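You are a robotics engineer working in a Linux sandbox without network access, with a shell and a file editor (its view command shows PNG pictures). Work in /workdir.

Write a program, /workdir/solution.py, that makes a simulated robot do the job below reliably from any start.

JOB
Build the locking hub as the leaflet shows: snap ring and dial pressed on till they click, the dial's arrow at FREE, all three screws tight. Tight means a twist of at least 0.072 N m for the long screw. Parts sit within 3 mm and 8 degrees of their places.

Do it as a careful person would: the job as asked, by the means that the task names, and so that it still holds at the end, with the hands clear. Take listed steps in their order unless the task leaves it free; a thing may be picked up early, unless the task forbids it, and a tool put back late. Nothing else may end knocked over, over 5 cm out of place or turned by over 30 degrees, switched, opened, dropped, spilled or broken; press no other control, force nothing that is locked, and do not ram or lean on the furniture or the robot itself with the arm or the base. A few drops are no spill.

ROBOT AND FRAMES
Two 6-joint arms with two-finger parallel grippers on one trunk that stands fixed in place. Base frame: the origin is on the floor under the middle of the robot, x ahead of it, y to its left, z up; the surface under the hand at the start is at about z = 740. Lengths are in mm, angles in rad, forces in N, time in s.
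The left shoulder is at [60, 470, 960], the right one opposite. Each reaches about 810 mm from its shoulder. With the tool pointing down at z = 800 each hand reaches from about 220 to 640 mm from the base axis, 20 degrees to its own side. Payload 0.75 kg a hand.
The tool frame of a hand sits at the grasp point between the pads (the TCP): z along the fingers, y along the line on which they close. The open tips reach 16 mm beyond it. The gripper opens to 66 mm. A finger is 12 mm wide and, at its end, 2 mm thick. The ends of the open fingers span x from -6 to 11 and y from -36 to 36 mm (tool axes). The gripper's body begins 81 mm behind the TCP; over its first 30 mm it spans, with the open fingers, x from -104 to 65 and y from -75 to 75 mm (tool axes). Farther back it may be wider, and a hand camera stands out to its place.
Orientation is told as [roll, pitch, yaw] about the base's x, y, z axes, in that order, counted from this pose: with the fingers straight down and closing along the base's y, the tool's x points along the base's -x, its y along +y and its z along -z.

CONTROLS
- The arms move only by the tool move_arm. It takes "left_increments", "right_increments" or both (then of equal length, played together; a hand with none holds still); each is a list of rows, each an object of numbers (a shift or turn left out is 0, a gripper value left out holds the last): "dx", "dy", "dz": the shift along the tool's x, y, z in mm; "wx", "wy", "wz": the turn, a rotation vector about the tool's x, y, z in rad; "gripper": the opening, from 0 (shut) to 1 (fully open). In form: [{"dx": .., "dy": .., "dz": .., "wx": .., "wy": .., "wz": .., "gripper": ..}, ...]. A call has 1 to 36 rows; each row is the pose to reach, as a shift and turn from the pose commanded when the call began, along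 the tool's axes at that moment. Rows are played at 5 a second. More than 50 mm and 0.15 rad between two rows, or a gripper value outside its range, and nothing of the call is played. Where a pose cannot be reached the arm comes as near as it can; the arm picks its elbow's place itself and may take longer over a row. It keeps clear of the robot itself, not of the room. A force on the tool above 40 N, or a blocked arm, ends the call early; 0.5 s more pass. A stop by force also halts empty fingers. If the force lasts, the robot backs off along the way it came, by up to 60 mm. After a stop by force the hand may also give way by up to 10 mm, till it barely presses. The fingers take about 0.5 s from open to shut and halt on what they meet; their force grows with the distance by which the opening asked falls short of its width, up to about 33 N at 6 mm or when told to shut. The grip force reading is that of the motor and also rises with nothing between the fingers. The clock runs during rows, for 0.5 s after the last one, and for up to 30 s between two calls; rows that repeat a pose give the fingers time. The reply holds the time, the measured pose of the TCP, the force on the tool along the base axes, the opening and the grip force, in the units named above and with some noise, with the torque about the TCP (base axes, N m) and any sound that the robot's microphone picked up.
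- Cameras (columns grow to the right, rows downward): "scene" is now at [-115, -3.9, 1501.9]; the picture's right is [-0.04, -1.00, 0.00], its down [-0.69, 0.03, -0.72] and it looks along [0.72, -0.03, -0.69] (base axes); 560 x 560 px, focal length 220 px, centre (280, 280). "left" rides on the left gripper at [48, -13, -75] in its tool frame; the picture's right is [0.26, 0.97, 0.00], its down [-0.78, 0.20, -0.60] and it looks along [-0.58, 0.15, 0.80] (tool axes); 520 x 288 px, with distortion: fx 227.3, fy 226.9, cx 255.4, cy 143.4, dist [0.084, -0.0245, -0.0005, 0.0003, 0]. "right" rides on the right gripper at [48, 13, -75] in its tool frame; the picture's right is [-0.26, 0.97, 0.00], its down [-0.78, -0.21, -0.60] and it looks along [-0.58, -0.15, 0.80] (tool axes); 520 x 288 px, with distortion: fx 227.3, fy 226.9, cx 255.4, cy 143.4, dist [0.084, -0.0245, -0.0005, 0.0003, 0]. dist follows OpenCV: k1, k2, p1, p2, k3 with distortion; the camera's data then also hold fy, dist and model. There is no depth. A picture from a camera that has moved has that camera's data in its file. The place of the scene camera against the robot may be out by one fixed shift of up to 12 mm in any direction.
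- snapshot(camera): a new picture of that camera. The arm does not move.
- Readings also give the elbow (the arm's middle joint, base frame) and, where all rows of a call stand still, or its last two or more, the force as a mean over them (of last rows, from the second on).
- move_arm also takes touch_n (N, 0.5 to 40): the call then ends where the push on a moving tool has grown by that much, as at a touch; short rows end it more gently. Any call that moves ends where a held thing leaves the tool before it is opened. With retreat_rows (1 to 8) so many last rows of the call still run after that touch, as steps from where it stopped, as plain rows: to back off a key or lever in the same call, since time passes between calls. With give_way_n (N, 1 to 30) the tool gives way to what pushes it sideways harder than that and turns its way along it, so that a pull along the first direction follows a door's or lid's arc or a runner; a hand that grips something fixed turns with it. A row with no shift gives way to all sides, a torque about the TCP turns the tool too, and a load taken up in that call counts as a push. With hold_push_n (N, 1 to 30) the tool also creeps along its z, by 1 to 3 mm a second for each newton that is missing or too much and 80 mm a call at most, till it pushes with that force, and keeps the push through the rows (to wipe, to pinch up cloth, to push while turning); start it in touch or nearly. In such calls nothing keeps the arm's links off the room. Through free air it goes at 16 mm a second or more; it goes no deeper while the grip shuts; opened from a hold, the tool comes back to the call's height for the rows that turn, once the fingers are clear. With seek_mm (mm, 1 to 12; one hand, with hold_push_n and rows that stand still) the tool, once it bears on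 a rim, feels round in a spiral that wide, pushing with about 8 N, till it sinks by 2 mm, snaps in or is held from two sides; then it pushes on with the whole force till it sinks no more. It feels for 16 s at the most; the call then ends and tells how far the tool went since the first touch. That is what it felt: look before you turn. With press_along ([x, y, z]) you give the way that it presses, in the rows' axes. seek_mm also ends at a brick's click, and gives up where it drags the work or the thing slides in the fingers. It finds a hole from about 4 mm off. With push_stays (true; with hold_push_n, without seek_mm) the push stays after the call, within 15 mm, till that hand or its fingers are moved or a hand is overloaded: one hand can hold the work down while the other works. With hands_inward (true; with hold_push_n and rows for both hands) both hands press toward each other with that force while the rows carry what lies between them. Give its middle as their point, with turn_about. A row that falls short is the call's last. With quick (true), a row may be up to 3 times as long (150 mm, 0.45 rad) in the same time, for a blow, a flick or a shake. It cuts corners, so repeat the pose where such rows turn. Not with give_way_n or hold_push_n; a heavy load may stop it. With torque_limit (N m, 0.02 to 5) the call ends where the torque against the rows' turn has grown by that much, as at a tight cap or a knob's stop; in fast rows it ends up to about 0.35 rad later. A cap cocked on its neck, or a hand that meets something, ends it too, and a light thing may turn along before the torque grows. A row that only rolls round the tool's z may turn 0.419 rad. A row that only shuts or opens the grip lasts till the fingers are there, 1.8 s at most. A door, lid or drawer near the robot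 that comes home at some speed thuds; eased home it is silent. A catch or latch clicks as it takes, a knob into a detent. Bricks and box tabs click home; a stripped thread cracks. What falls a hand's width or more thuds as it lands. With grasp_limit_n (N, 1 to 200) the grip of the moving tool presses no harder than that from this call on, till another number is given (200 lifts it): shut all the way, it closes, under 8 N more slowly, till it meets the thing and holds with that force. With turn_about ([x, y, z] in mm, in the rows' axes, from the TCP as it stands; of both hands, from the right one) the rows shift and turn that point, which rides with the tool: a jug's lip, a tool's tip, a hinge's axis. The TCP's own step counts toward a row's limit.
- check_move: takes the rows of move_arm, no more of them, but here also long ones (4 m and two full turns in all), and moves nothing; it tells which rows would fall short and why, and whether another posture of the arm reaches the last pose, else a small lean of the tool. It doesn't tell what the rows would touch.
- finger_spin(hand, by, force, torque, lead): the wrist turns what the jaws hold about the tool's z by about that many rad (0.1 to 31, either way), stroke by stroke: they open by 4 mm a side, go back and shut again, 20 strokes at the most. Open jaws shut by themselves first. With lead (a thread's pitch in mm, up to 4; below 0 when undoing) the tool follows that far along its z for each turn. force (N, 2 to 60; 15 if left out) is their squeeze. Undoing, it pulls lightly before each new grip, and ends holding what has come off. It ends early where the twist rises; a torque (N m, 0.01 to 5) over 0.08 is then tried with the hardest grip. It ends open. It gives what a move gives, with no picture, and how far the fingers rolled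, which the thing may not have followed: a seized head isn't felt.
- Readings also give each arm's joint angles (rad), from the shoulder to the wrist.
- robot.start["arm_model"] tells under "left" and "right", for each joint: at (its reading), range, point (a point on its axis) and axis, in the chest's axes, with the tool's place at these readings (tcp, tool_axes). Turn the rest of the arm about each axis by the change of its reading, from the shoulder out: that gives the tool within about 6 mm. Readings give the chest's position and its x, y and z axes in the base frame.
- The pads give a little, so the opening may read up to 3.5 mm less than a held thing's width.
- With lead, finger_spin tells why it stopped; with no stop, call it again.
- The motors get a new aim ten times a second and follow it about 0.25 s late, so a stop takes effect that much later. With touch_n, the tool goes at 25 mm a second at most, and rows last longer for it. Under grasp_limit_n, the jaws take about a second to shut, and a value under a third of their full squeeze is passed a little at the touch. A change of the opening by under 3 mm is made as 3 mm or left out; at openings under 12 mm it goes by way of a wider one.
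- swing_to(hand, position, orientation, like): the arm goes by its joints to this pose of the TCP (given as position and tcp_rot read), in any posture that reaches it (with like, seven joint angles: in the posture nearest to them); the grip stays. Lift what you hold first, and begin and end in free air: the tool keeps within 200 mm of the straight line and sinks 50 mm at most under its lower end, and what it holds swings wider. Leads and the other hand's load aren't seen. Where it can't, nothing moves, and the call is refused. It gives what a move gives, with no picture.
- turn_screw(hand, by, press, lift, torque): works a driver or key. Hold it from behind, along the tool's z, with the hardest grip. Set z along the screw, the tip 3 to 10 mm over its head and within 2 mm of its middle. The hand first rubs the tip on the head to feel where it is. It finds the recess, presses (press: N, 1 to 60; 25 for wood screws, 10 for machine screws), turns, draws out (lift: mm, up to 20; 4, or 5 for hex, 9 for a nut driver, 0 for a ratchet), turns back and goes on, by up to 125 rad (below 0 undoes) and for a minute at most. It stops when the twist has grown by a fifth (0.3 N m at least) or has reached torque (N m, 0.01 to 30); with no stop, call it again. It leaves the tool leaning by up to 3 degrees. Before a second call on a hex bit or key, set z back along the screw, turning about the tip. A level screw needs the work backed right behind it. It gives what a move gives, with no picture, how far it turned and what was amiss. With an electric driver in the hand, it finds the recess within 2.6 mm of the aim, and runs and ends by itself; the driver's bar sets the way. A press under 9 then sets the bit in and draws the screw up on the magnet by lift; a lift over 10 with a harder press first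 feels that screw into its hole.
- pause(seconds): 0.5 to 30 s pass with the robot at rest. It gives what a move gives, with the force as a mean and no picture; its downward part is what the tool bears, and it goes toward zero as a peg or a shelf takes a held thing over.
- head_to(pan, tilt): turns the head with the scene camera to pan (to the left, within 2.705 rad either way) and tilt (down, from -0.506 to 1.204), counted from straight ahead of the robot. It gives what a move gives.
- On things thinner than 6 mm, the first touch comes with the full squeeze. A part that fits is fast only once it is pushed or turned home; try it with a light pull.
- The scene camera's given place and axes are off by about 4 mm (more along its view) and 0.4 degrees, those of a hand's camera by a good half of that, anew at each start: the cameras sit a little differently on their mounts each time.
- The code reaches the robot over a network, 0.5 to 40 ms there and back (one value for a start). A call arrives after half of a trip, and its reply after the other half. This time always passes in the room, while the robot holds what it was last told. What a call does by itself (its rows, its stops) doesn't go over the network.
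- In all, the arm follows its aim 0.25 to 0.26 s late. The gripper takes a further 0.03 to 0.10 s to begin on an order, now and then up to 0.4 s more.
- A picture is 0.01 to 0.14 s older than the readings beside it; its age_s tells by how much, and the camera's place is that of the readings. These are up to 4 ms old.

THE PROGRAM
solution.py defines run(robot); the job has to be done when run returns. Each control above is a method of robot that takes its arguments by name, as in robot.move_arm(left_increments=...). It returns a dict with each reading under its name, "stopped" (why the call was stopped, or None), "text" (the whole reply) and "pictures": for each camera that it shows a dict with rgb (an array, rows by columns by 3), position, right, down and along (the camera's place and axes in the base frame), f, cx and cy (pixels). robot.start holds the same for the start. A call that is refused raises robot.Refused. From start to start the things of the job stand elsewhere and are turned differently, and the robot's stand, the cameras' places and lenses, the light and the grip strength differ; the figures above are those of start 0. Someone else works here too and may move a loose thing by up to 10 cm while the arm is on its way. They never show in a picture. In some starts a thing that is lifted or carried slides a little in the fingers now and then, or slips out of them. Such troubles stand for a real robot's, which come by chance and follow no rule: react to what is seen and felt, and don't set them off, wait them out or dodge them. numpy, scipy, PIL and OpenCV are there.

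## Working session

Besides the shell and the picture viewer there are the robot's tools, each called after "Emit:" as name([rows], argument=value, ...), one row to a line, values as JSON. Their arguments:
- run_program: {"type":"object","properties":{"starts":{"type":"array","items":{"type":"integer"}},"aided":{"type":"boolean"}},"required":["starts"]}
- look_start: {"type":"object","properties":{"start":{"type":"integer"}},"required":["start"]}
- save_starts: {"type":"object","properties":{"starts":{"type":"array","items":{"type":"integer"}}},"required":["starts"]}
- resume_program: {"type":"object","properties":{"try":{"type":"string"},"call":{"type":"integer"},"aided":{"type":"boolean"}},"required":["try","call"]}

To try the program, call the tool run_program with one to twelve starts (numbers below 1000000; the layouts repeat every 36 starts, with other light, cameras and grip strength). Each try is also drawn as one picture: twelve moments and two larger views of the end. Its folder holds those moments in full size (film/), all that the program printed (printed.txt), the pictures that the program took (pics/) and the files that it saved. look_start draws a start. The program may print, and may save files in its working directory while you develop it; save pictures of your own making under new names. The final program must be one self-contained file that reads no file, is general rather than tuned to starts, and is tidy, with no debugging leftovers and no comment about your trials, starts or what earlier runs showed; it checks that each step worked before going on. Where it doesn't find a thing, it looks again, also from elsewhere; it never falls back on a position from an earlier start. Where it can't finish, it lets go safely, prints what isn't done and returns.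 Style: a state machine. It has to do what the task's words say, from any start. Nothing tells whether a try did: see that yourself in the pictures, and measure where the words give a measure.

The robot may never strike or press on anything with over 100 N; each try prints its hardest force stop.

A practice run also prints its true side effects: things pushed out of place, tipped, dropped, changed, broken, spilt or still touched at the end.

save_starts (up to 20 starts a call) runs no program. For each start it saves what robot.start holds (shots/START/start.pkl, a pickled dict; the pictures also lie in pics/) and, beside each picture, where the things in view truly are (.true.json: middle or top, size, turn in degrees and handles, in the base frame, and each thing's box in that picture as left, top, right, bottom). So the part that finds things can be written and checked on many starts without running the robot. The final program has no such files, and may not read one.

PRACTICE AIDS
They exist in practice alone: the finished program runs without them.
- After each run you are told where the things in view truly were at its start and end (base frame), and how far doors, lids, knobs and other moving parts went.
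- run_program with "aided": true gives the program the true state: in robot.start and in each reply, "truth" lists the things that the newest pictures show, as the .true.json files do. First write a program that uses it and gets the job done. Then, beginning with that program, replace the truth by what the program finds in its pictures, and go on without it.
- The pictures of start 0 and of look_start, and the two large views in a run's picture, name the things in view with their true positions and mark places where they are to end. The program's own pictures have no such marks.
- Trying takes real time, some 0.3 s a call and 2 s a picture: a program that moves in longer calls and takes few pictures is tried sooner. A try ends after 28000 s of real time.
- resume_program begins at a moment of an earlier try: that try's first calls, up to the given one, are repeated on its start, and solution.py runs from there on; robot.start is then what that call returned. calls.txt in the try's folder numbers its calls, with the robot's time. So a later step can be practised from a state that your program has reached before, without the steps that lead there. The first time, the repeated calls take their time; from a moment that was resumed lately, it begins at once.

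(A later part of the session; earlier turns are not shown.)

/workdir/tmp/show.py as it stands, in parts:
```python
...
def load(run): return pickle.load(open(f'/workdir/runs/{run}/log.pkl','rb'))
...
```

```bash
cd /workdir && cat > tmp/mv.py <<'E'
import pickle,sys,numpy as np
np.set_printoptions(precision=3,suppress=True,linewidth=200)
run,a,b=sys.argv[1],int(sys.argv[2]),int(sys.argv[3])
f=open('/workdir/runs/%s/moves.pkl'%run,'rb')
while True:
    try: m=pickle.load(f)
    except EOFError: break
    if a<=m['call']<=b: print(m['call'],m['side'][0],'n',m['n'],'free' if m['free'] else '    ','goal',m['goal'],'dq',m['q']-m['goal'],'err',np.round(m['err'],1),'F',np.round(m['force']),(m['stop'] or '')[:20])
E
python3 tmp/mv.py 058_start81 1280 1295; echo; python3 tmp/mv.py 058_start47 1050 1058;  python3 tmp/mv.py 058_start47 1250 1268; sed -n '1286,1296p' runs/058_start81/calls.txt | cut -c1-260
```

```text
1282 r n 8 free goal [ 0.618  1.16   0.384  0.988  1.159 -1.206] dq [-0.002  0.001  0.006  0.004  0.     0.   ] err [ 0.3 -1.2 -2.4] F [-11.  -6.  -0.] 
1283 r n 8 free goal [ 0.618  1.16   0.384  0.988  1.159 -1.206] dq [-0.    -0.001 -0.004  0.001  0.004  0.004] err [-0.1 -0.1  1.8] F [-11.  -8.   1.] 
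1284 r n 8 free goal [ 0.618  1.16   0.384  0.988  1.159 -1.206] dq [ 0.    -0.005  0.013  0.003 -0.006 -0.01 ] err [-0.1 -0.1 -1.1] F [-11.  -7.  -0.] 
1285 r n 4      goal [ 0.621  1.179  0.357  0.973  1.166 -1.192] dq [-0.002 -0.019  0.042  0.016 -0.016 -0.024] err [-0.3 -0.6 -0.3] F [2. 1. 2.] 
1289 l n 18 free goal [ 0.299 -0.334  2.212 -0.058  1.282  0.114] dq [-0.012 -0.021  0.006  0.012 -0.006 -0.018] err [-0.6  1.   3.4] F [ 4. -2.  0.] 
1290 r n 4      goal [ 0.618  1.171  0.369  0.988  1.161 -1.173] dq [ 0.001 -0.031 -0.006 -0.004 -0.001  0.008] err [ 1.4  1.  23.2] F [-13.  -8.   2.] 

1052 l n 18 free goal [ 1.206  0.755  1.284 -0.836  1.2    1.888] dq [ 0.002 -0.002  0.009 -0.007  0.006  0.009] err [-0.8  2.5  0.1] F [ 0. -2.  2.] 
1056 r n 8 free goal [ 0.69   1.155  0.395  0.843  0.974 -1.141] dq [-0.001 -0.025 -0.061 -0.016  0.034  0.035] err [ 0.9  0.3 37.8] F [-22. -17.   6.] 
1057 r n 8 free goal [ 0.69   1.155  0.395  0.843  0.974 -1.141] dq [-0.001  0.015 -0.003  0.006 -0.014 -0.029] err [ 2.3  0.5 -7.6] F [12.  9. -2.] stopped in row 8 (ri
1250 l n 26 free goal [ 0.465  0.199  2.096  0.815  0.49  -1.301] dq [-0.002  0.003 -0.003  0.013  0.009 -0.008] err [-0.4 -1.  -0. ] F [ 1. -1. -3.] 
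1254 r n 8 free goal [ 0.825  1.115  0.383  0.584  1.046 -0.875] dq [ 0.    -0.007  0.005 -0.    -0.    -0.006] err [-0.3 -0.1  3.1] F [-6. -7.  0.] 
1255 r n 8 free goal [ 0.825  1.115  0.383  0.584  1.046 -0.875] dq [ 0.    -0.003  0.006  0.006 -0.004 -0.005] err [-0.5  0.6  0.6] F [-6. -7. -1.] 
1256 r n 8 free goal [ 0.825  1.115  0.383  0.584  1.046 -0.875] dq [-0.001 -0.007  0.014  0.008 -0.006 -0.014] err [-0.2 -0.3  0.3] F [-9. -9. -0.] 
1257 r n 4      goal [ 0.822  1.141  0.349  0.591  1.063 -0.878] dq [ 0.002 -0.003  0.006  0.001 -0.005 -0.004] err [-0.8  0.8  0.4] F [-6. -7. -1.] 
1260 r n 8 free goal [ 0.82   1.173  0.267  0.58   1.114 -0.872] dq [ 0.001 -0.026 -0.008  0.001 -0.009 -0.001] err [ 1.6  2.6 22.2] F [-2. -2.  4.] 
1261 r n 8 free goal [ 0.82   1.173  0.267  0.58   1.114 -0.872] dq [ 0.     0.013 -0.071 -0.011  0.033  0.024] err [ 0.7  0.5 15.3] F [-4. -4.  8.] 
1262 r n 8 free goal [ 0.82   1.173  0.267  0.58   1.114 -0.872] dq [-0.    -0.025  0.048  0.012 -0.028 -0.027] err [0.2 0.6 2.1] F [-9. -9.  7.] 
1263 r n 8 free goal [ 0.82   1.173  0.267  0.58   1.114 -0.872] dq [-0.001 -0.01  -0.032 -0.002  0.008  0.005] err [ 2.3  0.9 18.5] F [-9. -8. 11.] 
1264 r n 8 free goal [ 0.82   1.173  0.267  0.58   1.114 -0.872] dq [-0.002 -0.009  0.057  0.036 -0.052 -0.03 ] err [ 0.8  3.2 -8.1] F [ 2.  2. 20.] 
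1265 r n 8 free goal [ 0.82   1.173  0.267  0.58   1.114 -0.872] dq [ 0.    -0.035  0.024 -0.012  0.01   0.002] err [-0.9 -3.  12.8] F [-19. -18.  11.] 
1266 r n 4      goal [ 0.818  1.192  0.246  0.586  1.122 -0.882] dq [ 0.    -0.024  0.075  0.031 -0.061 -0.034] err [ 0.7  3.6 -4.5] F [ 0.  1. 21.] 
1286 2137.6 s snapshot
1287 2137.6 s snapshot
1288 2139.1 s check_move
1289 2143.2 s move_arm
1290 2144.6 s move_arm
1291 2145.5 s move_arm
1292 2146.4 s move_arm
1293 2147.4 s move_arm
1294 2148.7 s move_arm
1295 2149.7 s move_arm
1296 2150.8 s move_arm
```

```bash
cd /workdir && cat > tmp/mv2.py <<'E'
import pickle,sys,glob,numpy as np
np.set_printoptions(precision=3,suppress=True,linewidth=200)
M=[]
for d in sorted(glob.glob('/workdir/runs/05[58]_start*')):
    f=open(d+'/moves.pkl','rb')
    while True:
        try: m=pickle.load(f)
        except EOFError: break
        m['run']=d[-11:]; M.append(m)
M=[m for m in M if not m['stop'] and m['n']<=9]
g=np.array([m['goal'] for m in M]); e=np.array([m['err'][2] for m in M]); fr=np.array([m['free'] for m in M])
bad=(e>11)|(fr&(e<-11))
b1=[0,1.0,1.08,1.12,1.14,1.16,1.18,1.3]; b2=[0,0.25,0.3,0.35,0.4,0.45,0.5,0.6,3]
print('q1\\q2',b2)
for a,b in zip(b1,b1[1:]):
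    print('%.2f'%a, *['%3d/%-4d'%(bad[k].sum(),k.sum()) for c,d in zip(b2,b2[1:]) for k in [(g[:,1]>=a)&(g[:,1]<b)&(g[:,2]>=c)&(g[:,2]<d)]])
for m,b in zip(M,bad):
    if b and m['goal'][2]<0.6: print(m['run'],m['call'],m['side'][0],m['n'],int(m['free']),m['goal'],np.round(m['err']),np.round(m['force']))
s=pickle.load(open(sorted(glob.glob('/workdir/shots/*/start.pkl'))[0],'rb'))
print([j['range'] for j in s['arm_model']['right']['joints']] if 'joints' in s['arm_model']['right'] else s['arm_model']['right'])
E
python3 tmp/mv2.py | cut -c1-220 | head -70
```

```text
q1\q2 [0, 0.25, 0.3, 0.35, 0.4, 0.45, 0.5, 0.6, 3]
0.00   0/0      0/0      0/0      0/0      0/1      0/27     0/37     5/9087
1.00   0/0      0/0      0/1      0/9      0/26     1/131    5/212    3/704 
1.08   0/9      0/0      0/1      0/13     0/34     1/177    0/65     0/131 
1.12   0/1      0/0      0/0      0/4      1/82     1/22     1/20     0/21  
1.14   0/2      0/0      0/1      2/17     1/69     0/19     0/14     0/12  
1.16   2/7      8/19     2/4      4/26     0/12     0/7      0/2      0/4   
1.18   8/35     3/13     5/36     0/12     3/16     0/1      0/1      0/1   
055_start43 1276 r 4 1 [ 1.116  1.153  0.412 -0.689  0.751  0.808] [ -2.   1. -13.] [ 6. 12. -4.]
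055_start43 1635 r 4 0 [ 0.78   1.198  0.426  0.866  0.63  -1.027] [ 2.  1. 12.] [-6. -4.  3.]
055_start43 1736 r 6 1 [ 0.211  1.129  0.501  1.122  1.412 -1.665] [ -2.  -1. -22.] [ 4.  1. -4.]
055_start46 1536 r 3 1 [ 1.115  1.068  0.475 -0.818  1.301  1.183] [ -1.  -1. -12.] [-1. -2. -4.]
055_start46 1658 r 8 1 [ 0.78   1.198  0.262  0.382  1.023 -0.71 ] [ -1.  -2. -11.] [ 4.  4. -3.]
055_start46 1659 r 8 1 [ 0.78   1.198  0.262  0.382  1.023 -0.71 ] [ 1.  1. 13.] [-2. -3. -1.]
055_start46 1662 r 8 1 [ 0.78   1.198  0.262  0.382  1.023 -0.71 ] [ -1.  -1. -25.] [ 3.  2. -5.]
055_start46 1666 r 2 0 [ 0.776  1.186  0.308  0.405  0.995 -0.736] [-1.  4. 30.] [-3. -3.  0.]
055_start46 1672 r 8 1 [ 0.777  1.208  0.243  0.389  1.035 -0.731] [-0.  1. 13.] [-4. -3. -0.]
055_start46 1682 r 8 1 [ 0.814  1.177  0.261  0.22   1.079 -0.689] [ 2.  2. 15.] [-4. -4.  8.]
055_start46 1686 r 4 0 [ 0.81   1.21   0.211  0.229  1.104 -0.694] [ 4.  0. 36.] [-3. -3. 17.]
055_start46 1696 r 8 1 [ 0.847  1.164  0.267  0.088  1.114 -0.619] [  0.  -3. -23.] [ 3.  4. -3.]
055_start46 1698 r 8 1 [ 0.847  1.164  0.267  0.088  1.114 -0.619] [ -1.  -2. -24.] [ 4.  5. -5.]
055_start46 1706 r 8 1 [ 0.858  1.196  0.186  0.034  1.206 -0.569] [ 2. -0. 13.] [ 1.  1. -1.]
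055_start46 1708 r 8 1 [ 0.858  1.196  0.186  0.034  1.206 -0.569] [ -1.  -0. -18.] [ 5.  5. -4.]
058_start47 1056 r 8 1 [ 0.69   1.155  0.395  0.843  0.974 -1.141] [ 1.  0. 38.] [-22. -17.   6.]
058_start47 1143 r 8 1 [ 0.694  1.164  0.376  0.815  0.985 -1.115] [ 1.  1. 38.] [-20. -16.   7.]
058_start47 1260 r 8 1 [ 0.82   1.173  0.267  0.58   1.114 -0.872] [ 2.  3. 22.] [-2. -2.  4.]
058_start47 1261 r 8 1 [ 0.82   1.173  0.267  0.58   1.114 -0.872] [ 1.  0. 15.] [-4. -4.  8.]
058_start47 1263 r 8 1 [ 0.82   1.173  0.267  0.58   1.114 -0.872] [ 2.  1. 19.] [-9. -8. 11.]
058_start47 1265 r 8 1 [ 0.82   1.173  0.267  0.58   1.114 -0.872] [-1. -3. 13.] [-19. -18.  11.]
058_start47 1269 r 8 1 [ 0.784  1.065  0.581  0.867  0.916 -1.159] [ -3.   7. -11.] [ 8. 10. 14.]
058_start47 1270 r 8 1 [ 0.784  1.065  0.581  0.867  0.916 -1.159] [ -4.   0. -14.] [7. 8. 9.]
058_start47 1271 r 8 1 [ 0.784  1.065  0.581  0.867  0.916 -1.159] [  2.  -4. -17.] [10.  9.  4.]
058_start47 1272 r 8 1 [ 0.784  1.065  0.581  0.867  0.916 -1.159] [  2.  -5. -17.] [13. 12. -0.]
058_start79 1188 r 8 1 [ 0.782  1.21   0.315  0.693  0.754 -0.847] [ 0.  2. 30.] [-12.  -8.   8.]
058_start79 1190 r 8 1 [ 0.782  1.21   0.315  0.693  0.754 -0.847] [-1.  1. 12.] [-18. -14.   8.]
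058_start79 1202 r 1 0 [ 0.774  1.222  0.329  0.754  0.738 -0.91 ] [ 2.  0. 37.] [-11.  -8.   8.]
058_start79 1273 r 8 1 [ 0.755  1.191  0.428  0.97   0.7   -1.138] [ 1.  1. 12.] [-3. -2.  3.]
058_start79 1279 r 4 0 [ 0.752  1.21   0.406  0.977  0.713 -1.147] [ 0.  1. 11.] [-2. -1.  2.]
058_start81 1290 r 4 0 [ 0.618  1.171  0.369  0.988  1.161 -1.173] [ 1.  1. 23.] [-13.  -8.   2.]
058_start81 1353 r 3 1 [ 0.637  1.09   0.451  0.906  1.139 -1.197] [  1.  -2. -15.] [ 7.  6. -1.]
058_start81 1363 r 8 1 [ 0.626  1.121  0.448  0.979  1.126 -1.255] [-1.  0. 14.] [-12.  -9.  -2.]
058_start81 1392 r 4 0 [ 0.622  1.163  0.382  0.977  1.155 -1.234] [ 2.  1. 22.] [-17. -12.   3.]
058_start81 1393 r 7 0 [ 0.622  1.173  0.308  0.959  1.195 -1.182] [ 1.  1. 31.] [-6. -5.  6.]
058_start81 1395 r 4 0 [ 0.622  1.201  0.185  0.934  1.257 -1.105] [-2.  0. 13.] [-5. -4.  2.]
058_start81 1398 r 8 0 [ 0.622  1.177  0.294  0.956  1.202 -1.174] [-1.  1. 29.] [-10.  -7.   4.]
058_start81 1404 r 2 0 [ 0.622  1.165  0.342  0.967  1.178 -1.203] [ 2.  3. 15.] [ 4.  2. -3.]
058_start81 1466 r 4 1 [ 0.602  1.023  0.589  0.804  0.86  -0.928] [ -3.  -1. -17.] [ 3.  1. -2.]
058_start81 1558 r 3 1 [ 1.036  1.149  0.363 -0.875  1.421  1.52 ] [-0.  0. 33.] [-10. -19.   6.]
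058_start82 1444 r 8 1 [ 0.852  1.179  0.216  0.371  1.298 -1.118] [ -3.  -2. -15.] [ 2.  3. -2.]
058_start82 1445 r 8 1 [ 0.852  1.179  0.216  0.371  1.298 -1.118] [ 0.  1. 20.] [-5. -4. -0.]
058_start82 1577 r 8 1 [ 0.743  1.18   0.331  0.575  0.977 -0.922] [-0.  1. 12.] [3. 2. 0.]
058_start82 1590 r 8 1 [ 0.736  1.165  0.379  0.648  0.93  -0.943] [ 5.  2. 55.] [ 3.  1. 13.]
058_start82 1600 r 3 1 [ 1.05   1.132  0.466 -0.96   0.935  1.064] [ -1.  -1. -18.] [ 8. 12.  6.]
058_start82 1640 r 8 1 [ 0.711  1.256  0.209  0.677  1.087 -1.082] [ -1.  -0. -12.] [-3. -3. -2.]
058_start82 1641 r 8 1 [ 0.711  1.256  0.209  0.677  1.087 -1.082] [ 3. -2. 26.] [-3. -2. 10.]
058_start82 1643 r 8 1 [ 0.711  1.256  0.209  0.677  1.087 -1.082] [ -2.  -2. -13.] [-5. -3.  0.]
{'at': [0.88, 0.14364, 0.0, 1.28125, -0.00175, 1.73311, 0.87458], 'range': [[-3.05433, 3.05433], [-1.81514, 1.22173], [0.0, 0.0], [0.03491, 3.10669], [-3.05433, 3.05433], [-1.8326, 2.19911], [-3.05433, 3.05433]], 'point'
```

```bash
cd /workdir && awk '/^PLAN stubby/{f=1} f' runs/058_start44/dbg.txt | grep -v "calibrated\|  hub \|^== \|odds" | head -78 | sed -E 's/ hub \[[^]]*\]//; s/ +/ /g' | cut -c1-150
```

```text
PLAN stubby screwdriver right worth 4.15 at [ 586. -169. 743.] tilt 0.01 lean 0.45 heading 41 turn 0 None False t 1776
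 first pic 226 score 0.72 [-0.8 -0.4 -0.1 1. 1. 0.6] TRUE 584 -175 z745..843 yaw -3 tilt 84
 second pic 227 score [0.66 0.7 ] [-1.3 0.7 1.3 -0.1 -0.2 0.2] [ 583.65 -168.8 744.41]
 approach 1 [-0.35 -0.34 -1.08]
 miss [0.74 0.79 0.7 ]
 width 34.0 force 33.6
 hand pics [228] part [0.7] w 34.0 slid [ 1.9 0.3 0.5 -0.6 0. 3. ]
TIGHTEN 10 arc 93 from 68 start 61 cross 35 TRUE 482 35 z764..828 yaw 215 tilt 0
 hand pics [232, 230, 233] part [0.68 0.58 0.44] w 34.0 slid [-0.7 -0.6 0.4 -0.1 0.2 0.2]
 off [ 1.4 -1.1 73.3 -0.8 -2. 0.3] cams [ 0.2 0.2 1.1 -0.1 -0.1 -0. ] [-0.2 -0.5 0.1 0.1 -0. -0. ] [ 0.1 -0.1 0.2 0. 0. -0. ] TRUE 486 30 z841..941 ya
 approach 1 [-0.1 -0.04 -0.28]
 stroke [ 0.28 0.08 -0.57]
 hand pics [234, 235] part [0.69 0.4 ] w 34.0 slid [ 0.3 0.2 -0.1 -0.1 -0.1 1. ]
 off [ 0.5 0.4 59.4 -0.3 -1.4 0.8] cams [-0.1 0.2 0.1 0. -0. 0. ] [-0.1 -0.1 -0.1 0. 0. -0. ] TRUE 485 30 z828..927 yaw 63 tilt 84
 push 0 [ 1.48 -0.6 -1.96] F [14. -1. -0.] w 34.0 
 push 3 [ 1.87 -0.33 -2.36] F [17. -2. 3.] w 34.0 
 push 6 [-0.24 -0.23 -1.87] F [ 8. -1. 3.] w 34.0 
 swept from 61 to -24 of -24 tip [ 2.2 -2.5 57.7] h 57.4 tq [-0.03, -0.02, 0.01] F [-6. -9. 11.] w 34.0
 hand pics [236] part [0.73] w 34.0 slid [-0.4 -1. -0.5 -0.8 0.8 1.6]
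 tight False TRUE 482 35 z764..828 yaw 214 tilt 0
TIGHTEN 10 arc 96 from 70 start 70 cross 35 TRUE 482 35 z764..828 yaw 214 tilt 0
 hand pics [242, 239, 243] part [0.69 0.41 0.39] w 33.8 slid [-0.6 -0.2 0.8 0.3 -0.2 1.4]
 off [ 0.4 -0.5 72.1 -0.7 -3.9 1.5] cams [ 0.1 -0.5 1.5 0.3 0.1 -0.1] [ 0. -0. 0. 0. -0. 0.] [-0.2 0.2 -0.4 -0. -0. 0. ] TRUE 485 30 z839..939 yaw 88 
 approach 2 [ 0.45 -0.58 -0.64]
 stroke [ 0.78 1.3 -0.64]
 hand pics [244, 245] part [0.65 0.65] w 33.8 slid [-0.1 -0.1 0.4 -0. -0.2 -0. ]
 off [ 0.2 0.3 61.9 -1. -2.2 0.4] cams [ 0.5 -1.2 2.1 -0.2 -0.1 0. ] [ 0.2 0. 0.1 -0. 0.1 -0. ] TRUE 484 32 z827..927 yaw 74 tilt 83
 push 0 [ 0.71 0.13 -1.09] F [15. -2. 2.] w 33.5 
 push 0 [ 0.88 0.22 -1.08] F [15. -2. 2.] w 33.5 
 push 3 [-0.47 0.66 3.53] F [-11. 2. -2.] w 33.5 
 push 6 [-1.92 -0.32 4.5 ] F [-13. 1. -2.] w 33.5 
 swept from 71 to -21 of -21 tip [ 0.9 -3.8 60.5] h 63.8 tq [0.0, 0.01, 0.09] F [-5. -8. 8.] w 33.2
 hand pics [246] part [0.72] w 32.7 slid [-4.5 -4.2 -0.2 -3.3 4.2 3.1]
 tight False TRUE 482 35 z764..828 yaw 214 tilt 0
TIGHTEN 11 arc 124 from 91 start 91 cross -20 TRUE 421 64 z764..828 yaw -20 tilt 0
 hand pics [250, 248, 251] part [0.5 0.41 0.57] w 32.7 slid [-0.6 -0.7 1.3 0. -0.7 1.9]
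 off [ 1.4 -2.2 74.2 -1.8 -3. 1.8] cams [-0.7 -0.9 1.2 0.2 0. 0.1] [-0.4 -0.1 -0.4 -0. -0. -0. ] [-0. -0.1 -0.2 0. 0. -0. ] TRUE 426 61 z841..941 yaw 
 approach 2 [-0.29 -0.16 -1.15]
 stroke [-0.26 0.29 -1.13]
 hand pics [252, 253] part [0.64 0.76] w 32.7 slid [-0. 0.6 0.2 0.4 -0.1 0.7]
 off [ 0.4 0. 61.5 -0. -1.5 1.1] cams [ 0.8 0.6 2.4 -0. 0.2 -0. ] [ 0.2 0.4 0.2 0. -0. -0. ] TRUE 425 61 z827..926 yaw 89 tilt 83
 push 0 [ 0.67 0.87 -0.58] F [14. -3. 3.] w 32.4 
 push 3 [-1.84 -0.46 1.28] F [-9. 1. -2.] w 32.4 
 push 6 [-1.98 -0.68 2.47] F [-9. 1. -2.] w 32.4 
 swept from 91 to -26 of -27 tip [-2.6 -1.6 57.2] h 61.8 tq [0.12, 0.01, 0.18] F [-3. -9. 8.] w 32.1
 hand pics [254] part [0.7] w 31.9 slid [ 8.2 5.8 -0.1 4. -5.5 -0.7]
 tight False TRUE 421 64 z764..828 yaw -23 tilt 0
TIGHTEN 11 arc 110 from 90 start 90 cross -20 TRUE 421 64 z764..828 yaw -23 tilt 0
 hand pics [258, 256, 259] part [0.73 0.46 0.53] w 31.9 slid [-0.6 -0.5 0.6 -0.1 -0. 1.1]
 off [-0.8 0.6 68.1 -1.9 -3. 1.3] cams [-0.4 -0.1 2.1 0.3 0.1 0.1] [-0.3 -0.1 -0.2 -0. -0. -0. ] [-0.1 -0.1 -0.3 0. -0. -0. ] TRUE 424 59 z835..935 ya
 approach 3 [-0.25 -0.58 -1.25]
 stroke [ 0.71 -0.34 -0.96]
 hand pics [260, 261] part [0.77 0.74] w 31.6 slid [ 1. 0.2 -0.1 0.1 -0.6 0.7]
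 off [ 0.5 0.1 61.2 -1.1 -2.4 0.5] cams [-0.7 -1. 2.3 -0.2 0.2 -0.1] [ 0.2 0.3 0. 0. -0. -0. ] TRUE 425 61 z826..926 yaw 96 tilt 82
 push 0 [ 0.96 2.88 -0.7 ] F [14. -2. 3.] w 31.6 
 push 3 [0.1 2.52 5.51] F [-2. 1. -1.] w 31.6 
 push 6 [-1.74 0.56 7.87] F [-12. 1. -2.] w 31.6 
 swept from 90 to -15 of -15 tip [ 2.1 -6. 57. ] h 67.2 tq [-0.22, 0.16, 0.01] F [4. 4. 9.] w 31.3
 hand pics [262] part [0.69] w 31.3 slid [-5.1 -3.6 0.4 -2.8 4.1 1.1]
 tight False TRUE 421 64 z764..828 yaw -23 tilt 0
TIGHTEN 12 arc 175 from 120 start 113 cross -2 TRUE 421 6 z764..828 yaw -2 tilt 0
 hand pics [266, 264, 267] part [0.51 0.71 0.58] w 31.3 slid [-0.5 -1.4 1.8 -0.7 -1. -0.7]
 off [-1. 0.1 64.4 -1.3 -1.3 -0.4] cams [-0.3 -1.1 2.2 0.1 0.2 0.1] [ 0.3 -0.5 0.3 0. 0. -0. ] [ 0.1 -0.8 0.1 -0. -0. 0. ] TRUE 425 5 z830..929 yaw 11
 approach 3 [-0.73 0.03 -0.26]
 stroke [ 0.49 -0.23 1.04]
 push 0 [ 1.06 0.22 -0.75] F [16. -1. 1.] w 31.3 
 hand pics [268, 269] part [0.63 0.54] w 31.3 slid [ 0.3 0.5 -1.3 0.1 0.8 -0.3]
 off [ 0.5 0.3 58.6 -1.4 -0.2 -0.4] cams [-0.3 -0.8 0.5 -0.2 -0. -0. ] [-0.1 0.7 0.1 0. -0. 0. ] TRUE 424 7 z825..924 yaw 110 tilt 82
 push 0 [ 0.21 0.11 -0.63] F [-14. 2. 2.] w 31.3 
 push 3 [ 0.03 0.47 -0.83] F [-2. 1. 4.] w 31.3 
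 push 6 [-0.49 1.07 -1.93] F [-13. 2. 7.] w 31.1 
 push 3 [-0.64 0.93 -1.92] F [-11. 1. 3.] w 31.1 
 push 6 [-0.36 0.9 -2.03] F [-11. 3. 6.] w 31.1 
 [1183] STOPPED: stopped in row 19 (right hand): the torque grew by the amount asked; the commanded pose is now the measured one
 swept from 113 to 53 of -53 tip [ 0.3 -1.7 57.7] h 57.3 tq [0.09, -0.17, -0.03] F [-3. -2. -1.] w 30.8
 [1185] STOPPED: stopped in row 3 (right hand): the torque grew by the amount asked; the commanded pose is now the measured one
 swept from 53 to 51 of -53 tip [ 0.4 -1.3 57.3] h 57.3 tq [0.18, -0.22, -0.03] F [-4. -4. -2.] w 30.8
 hand pics [270] part [0.64] w 30.8 slid [ 0.8 0.9 0.5 0.6 -0.7 0.6]
```

```bash
cd /workdir && f(){ awk -v p="$2" '$0~p{f=1} f' runs/058_start$1/dbg.txt | grep -v "calibrated\|  hub \|odds\| expected\|fixtures" | head -$3 | sed -E 's/ hub \[[^]]*\]//; s/ +/ /g' | cut -c1-${4:-170}; }; f 82 '== c9' 44; echo; f 81 '== c9' 16; echo; grep -B7 -A1 "stopped on its way in stow" runs/058_start81/dbg.txt | cut -c1-200; grep -h "STOPPED" runs/058_start{52,86,44,48}/dbg.txt | grep -v "torque grew" | cut -c1-170
```

```text
== c9 call 592 t 711 real 1262
PLAN hub cover right worth 0.35 at [613. 12. 740.] tilt 0.00 lean 0.94 heading 51 turn 10 [ 575. -100.] True t 711
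 first pic 149 score 0.77 [-0.9 -1.8 0.9 -0.5 0.1 -0. ] TRUE 603 8 z740..760 yaw 11 tilt 0
 second pic 150 score [0.63 0.33] [ 3.6 3. -1.5 0.5 -1. 0.2] [615.76 13.22 739.54]
 approach 1 [-0.08 0.26 0.29]
 miss [0.6 2.03 5.33]
 width 40.8 force 8.9
PLAN hub cover right worth 1.61 at [570. -90. 740.] tilt 0.00 lean 0.28 heading 60 turn 290 [380. -40.] False t 746
 first pic 151 score 0.87 [ 4.3 1.8 3.5 -1.2 0.8 4.8] TRUE 563 -91 z740..760 yaw 14 tilt 0
 second pic 152 score [0.87 0.68] [-1.5 0.2 -1.3 0.1 -0.3 -0.2] [572.16 -87.44 742.28]
 approach 2 [-0.84 -0.39 -0.53]
 miss [0.97 0.64 3.18]
 [626] STOPPED: stopped in row 2 (right hand): the force on the tool passed its limit at 40 N (the readings are from after the stop); the commanded pose is now the me
 width 0.0 force 21.7
TROUBLE Trouble the fingers missed the hub cover in pick setbacks 0.5 t 770
PLAN hub cover right worth 1.56 at [572. -87. 741.] tilt 0.02 lean 0.35 heading 55 turn 40 [380. -40.] False t 776
 first pic 153 score 0.92 [ 4.8 -0.3 2.2 0.6 -0.5 -1.7] TRUE 565 -92 z740..760 yaw 13 tilt 0
 second pic 154 score [0.91 0.37] [-0.8 0.1 -1.2 0. -0.3 0. ] [576.16 -86.6 741.83]
 approach 2 [ 0.84 0.09 -0.14]
 miss [ 1.07 -0.43 3.4 ]
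 width 36.6 force 32.6
TROUBLE Trouble the fingers missed the hub cover in pick setbacks 1.5 t 796
PLAN hub cover right worth 1.70 at [576. -87. 740.] tilt 0.01 lean 0.78 heading 53 turn 340 [365. -10.] True t 803
 first pic 155 score 0.88 [ 2.5 -1.5 1.9 0.3 -0.3 2. ] TRUE 569 -90 z740..760 yaw 15 tilt 0
 second pic 156 score [0.87 0.76] [-1.3 0.9 0.5 0.1 0.3 0.1] [577.48 -86.91 742.89]
 approach 1 [-0.72 0.18 -0.77]
 miss [1.11 0.19 0.97]
 width 40.6 force 9.2
 [665] TEXT: right hand out of reach, approached as far as the arm can: row 17 (row 17: joint 6 at its end (1 is at the shoulder); short by 4.0 mm and 0.035 rad)
 [668] TEXT: right hand out of reach, approached as far as the arm can: row 4 (row 4: the arm can't take that pose from this posture; short by 3.0 mm and 0.017 rad)
TROUBLE Trouble the hand did not come up freely in drag setbacks 2.5 t 832
 [673] TEXT: right hand out of reach, approached as far as the arm can: row 1 (row 1: the arm can't take that pose from this posture; short by 10.0 mm and 0.07 rad)
 [674] TEXT: right hand would fall short: row 1, 2, 3, 4, 5, 6, 7, 8, 9 (row 1: the arm can't take that pose from this posture; short by 20.0 mm and 0.105 rad; another po
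 [675] TEXT: right hand would fall short: row 1, 2, 3, 4, 5, 6, 7, 8, 9, 10 (row 1: the arm can't take that pose from this posture; short by 16.0 mm and 0.087 rad; anothe
 [676] TEXT: right hand would fall short: row 1, 2, 3, 4, 5, 6, 7, 8, 9, 10, 11 (row 1: the arm can't take that pose from this posture; short by 17.0 mm and 0.087 rad; an
 [677] TEXT: right hand would fall short: row 1, 2, 3, 4, 5, 6, 7, 8, 9, 10 (row 1: the arm can't take that pose from this posture; short by 18.0 mm and 0.087 rad; anothe
 [678] TEXT: right hand would fall short: row 1, 2, 3, 4, 5, 6, 7, 8, 9, 10 (row 1: the arm can't take that pose from this posture; short by 18.0 mm and 0.087 rad; anothe
 [679] TEXT: right hand would fall short: row 1, 2, 3, 4, 5, 6, 7, 8, 9 (row 1: the arm can't take that pose from this posture; short by 20.0 mm and 0.105 rad; another po
 NO CHECKED WAY
 [680] TEXT: right hand out of reach, approached as far as the arm can: row 1 (row 1: the arm can't take that pose from this posture; short by 23.0 mm and 0.087 rad)
TROUBLE Trouble the hand was stopped on its way in recover setbacks 3.5 t 839
 [685] TEXT: right hand out of reach, approached as far as the arm can: row 1 (row 1: the arm can't take that pose from this posture; short by 19.0 mm and 0.105 rad)
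PLAN hub cover right worth 2.25 at [499. -61. 740.] tilt 0.01 lean 0.10 heading 70 turn 10 [365. -10.] True t 844
 [686] TEXT: right hand would fall short: row 1, 2, 3, 4, 5, 6, 7, 8, 9, 10, 11, 12, 13, 14, 15, 16, 17, 18, 19 (row 1: the arm can't take that pose from this posture; sh

== c9 call 627 t 770 real 1368
PLAN hub cover right worth 0.30 at [ 662. -139. 740.] tilt 0.00 lean 0.86 heading 55 turn 150 [425. -85.] True t 770
 first pic 153 score 0.84 [ 2.9 1.7 -1.2 0.2 0. -0.4] TRUE 661 -126 z740..760 yaw 176 tilt 0
 second pic 154 score [0.86 0.8 ] [ 0.9 -1. 1.1 -0.2 -0. -0.1] [ 658.33 -139.03 740.03]
 approach 0 [-0.49 0.37 -0.21]
 miss [ 0.35 -0.92 1.8 ]
 width 38.9 force 8.2
 [642] STOPPED: stopped in row 11 (right hand): the held thing left the tool; the commanded pose is now the measured one
PLAN hub cover right worth 0.91 at [ 602. -126. 740.] tilt 0.00 lean 0.35 heading -12 turn 240 [410. 80.] False t 801
 first pic 155 score 0.24 [-21.1 2.8 -2. -0.1 0. 37.2] TRUE 631 -130 z740..760 yaw 169 tilt 0
TROUBLE Trouble the hub cover is not where it was in close_in setbacks 0.5 t 808
 sought hub cover 0.93 0 (array([ 631., -141., 740.]), 0) TRUE 631 -130 z740..760 yaw 169 tilt 0
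PLAN hub cover right worth 1.03 at [ 631. -141. 740.] tilt 0.00 lean 0.35 heading 48 turn 270 [410. 5.] False t 901
 first pic 188 score 0.89 [ 1.7 1.6 0.4 -0.1 0.3 -0.1] TRUE 631 -130 z740..760 yaw 169 tilt 0
 second pic 189 score [0.89 0.89] [ 0.2 -0.2 0. 0. -0.1 0.1] [ 628.77 -142.34 740.58]
 approach 1 [-0.73 0.4 0.42]

    push 3 [ 1.53  0.16 -1.3 ] F [-10.   3.   6.] w 35.4 
    push 6 [ 0.74  0.05 -1.55] F [-9.  2.  9.] w 35.4 
    swept from 174 to 47 of 48 tip [ 3.5 -4.8 58. ] h 57.8 tq [0.11, -0.19, 0.13] F [-3. -8. 10.] w 35.4
  hand pics [341] part [0.56] hub [] w 35.4 slid [ 1.7  0.2  0.5  0.4 -1.1 -0.1]
   tight False TRUE 521 6 z764..828 yaw 105 tilt 0
  odds []
  [1561] STOPPED: stopped in row 4 (right hand): the force on the tool passed its limit at 40 N (the readings are from after the stop); the commanded pose is now the me
TROUBLE Trouble the hand was stopped on its way in stow setbacks 0 t 2563
  hand pics [342] part [0.5] hub [] w 35.6 slid [-2.5  8.6  0.7  6.6  2.  -0.9]
  [218] STOPPED: stopped in row 2 (left hand): the force on the tool passed its limit at 42 N (the readings are from after the stop); the commanded pose is now the mea
  [301] STOPPED: stopped in row 2 (left hand): the force on the tool passed its limit at 40 N (the readings are from after the stop); the commanded pose is now the mea
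  [380] STOPPED: stopped in row 4 (left hand): the held thing left the tool; the commanded pose is now the measured one
  [997] STOPPED: stopped in row 15 (left hand): the held thing left the tool; the commanded pose is now the measured one
  [528] STOPPED: stopped in row 11 (right hand): the held thing left the tool; the commanded pose is now the measured one
  [1166] STOPPED: stopped in row 15 (left hand): the held thing left the tool; the commanded pose is now the measured one
  [1225] STOPPED: stopped in row 6 (left hand): the held thing left the tool; the commanded pose is now the measured one
  [293] STOPPED: stopped in row 2 (left hand): the force on the tool passed its limit at 40 N (the readings are from after the stop); the commanded pose is now the mea
  [312] STOPPED: stopped in row 2 (left hand): the force on the tool passed its limit at 46 N (the readings are from after the stop); the commanded pose is now the mea
  [874] STOPPED: stopped in row 19 (left hand): the held thing left the tool; the commanded pose is now the measured one
  [238] STOPPED: stopped in row 2 (left hand): the force on the tool passed its limit at 40 N (the readings are from after the stop); the commanded pose is now the mea
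  [923] STOPPED: stopped in row 18 (right hand): the held thing left the tool; the commanded pose is now the measured one
```

```bash
cd /workdir && python3 tmp/mv.py 058_start82 660 705 | cut -c1-170; awk '/\[686\]/{f=1} f' runs/058_start82/dbg.txt | grep -v "fall short" | head -12 | cut -c1-200; for s in 44 47 48 49 51 52 79 81 82 86; do awk '/^== c9/{f=1} /^== c10/{f=0} f' runs/058_start$s/dbg.txt | grep "inspect" | tail -1 | sed -E 's/.* off/off/'; done
```

```text
660 r n 8 free goal [ 0.521  0.916  1.286  0.939  0.413 -1.36 ] dq [ 0.004 -0.    -0.004 -0.012  0.002  0.01 ] err [-0.8  2.6  1.1] F [-5. -3.  3.] 
661 r n 8 free goal [ 0.521  0.916  1.286  0.939  0.413 -1.36 ] dq [-0.     0.001 -0.001 -0.009  0.004  0.009] err [-0.6 -0.2 -0.7] F [-7. -3.  3.] 
662 r n 4      goal [ 0.516  0.937  1.276  0.981  0.423 -1.404] dq [-0.001 -0.003  0.005  0.021 -0.003 -0.019] err [ 0.4 -0.2  1.4] F [-5. -3.  4.] 
668 r n 4 free goal [ 0.727  0.724  1.638  2.225  0.064 -2.327] dq [ 0.025  0.005  0.017  0.373 -0.001 -0.366] err [-15.    6.   -8.9] F [ 4.  4. -6.] out of reach
673 r n 6 free goal [ 0.752  0.646  1.662 -0.039  0.122 -0.07 ] dq [ 0.002  0.079 -0.001  2.557 -0.085 -2.551] err [ -2.2  -4.2 -38.3] F [ 2.  3. -6.] out of reach
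680 r n 19 free goal [ 0.299 -0.314  2.187 -0.055  1.32   0.023] dq [ 0.455  1.026 -0.521  2.464 -1.295 -2.531] err [ 192.3  319.1 -190.4] F [ 3.  2. -5.] out of reach
685 r n 6 free goal [ 0.755  0.629  1.669 -0.28   0.158  0.173] dq [ 0.     0.08  -0.002  2.684 -0.136 -2.68 ] err [ -0.6   0.  -35.3] F [ 3.  4. -6.] out of reach
  NO CHECKED WAY
  [738] TEXT: right hand out of reach, approached as far as the arm can: row 1 (row 1: the arm can't take that pose from this posture; short by 26.0 mm and 0.105 rad)
TROUBLE Trouble the hand was stopped on its way in close_in setbacks 4.5 t 849
PLAN hub cover right worth 2.43 at [499. -61. 740.] tilt 0.01 lean 0.10 heading -30 turn 30 [365. -10.] True t 855
  first pic 157 score 0.17 [ -18.5   16.     3.3    0.1   -0.1 -113.7] TRUE 484 -57 z740..760 yaw 2 tilt 0
TROUBLE Trouble the hub cover is not where it was in close_in setbacks 5.5 t 861
  [760] TEXT: right hand out of reach, approached as far as the arm can: row 4 (row 4: the arm can't take that pose from this posture; short by 12.0 mm and 0.052 rad)
fixtures 0.90 0.72 [394.6  303.14 741.41   1.62] [625.   229.94 743.14  17.64] [812.    11.   740.    -3.44]
 expected long screw 0.85
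 expected long screw 0.83
 expected long screw 0.91
 expected hub dial 0.90
off [-0.  -1.4  1.4  0.2  0.2 -0.2] TRUE 447 36 z804..824 yaw 0 tilt 0
off [ 0.9  0.4  0.8 -0.4 -0.3  0.3] TRUE 496 84 z804..824 yaw 0 tilt 0
off [-0.9  0.9  0.6  0.8  0.5  0.6] TRUE 446 -63 z804..824 yaw 1 tilt 0
off [-0.3 -0.6  1.  -0.2 -0.4  0. ] TRUE 496 -65 z804..824 yaw 0 tilt 0
off [ 0.6 -1.   0.8 -0.   0.3  0.3] TRUE 446 35 z804..824 yaw 0 tilt 0
off [ 1.4 -0.6  0.6 -0.3  0.2  0.4] TRUE 446 85 z804..824 yaw 1 tilt 0
off [ 0.6  0.8  0.7  0.6  1.6 -0.6] TRUE 496 135 z804..824 yaw -1 tilt 0
off [ 0.3 -0.9  1.1 -0.   0.3  1.6] TRUE 546 33 z804..824 yaw 1 tilt 0
off [-1.1  0.3  0.  -0.8 -0.3  0.3] TRUE 495 85 z804..824 yaw 0 tilt 0
off [-0.4 -1.4  0.6  0.2  0.1  1.2] TRUE 495 84 z804..824 yaw 1 tilt 0
```

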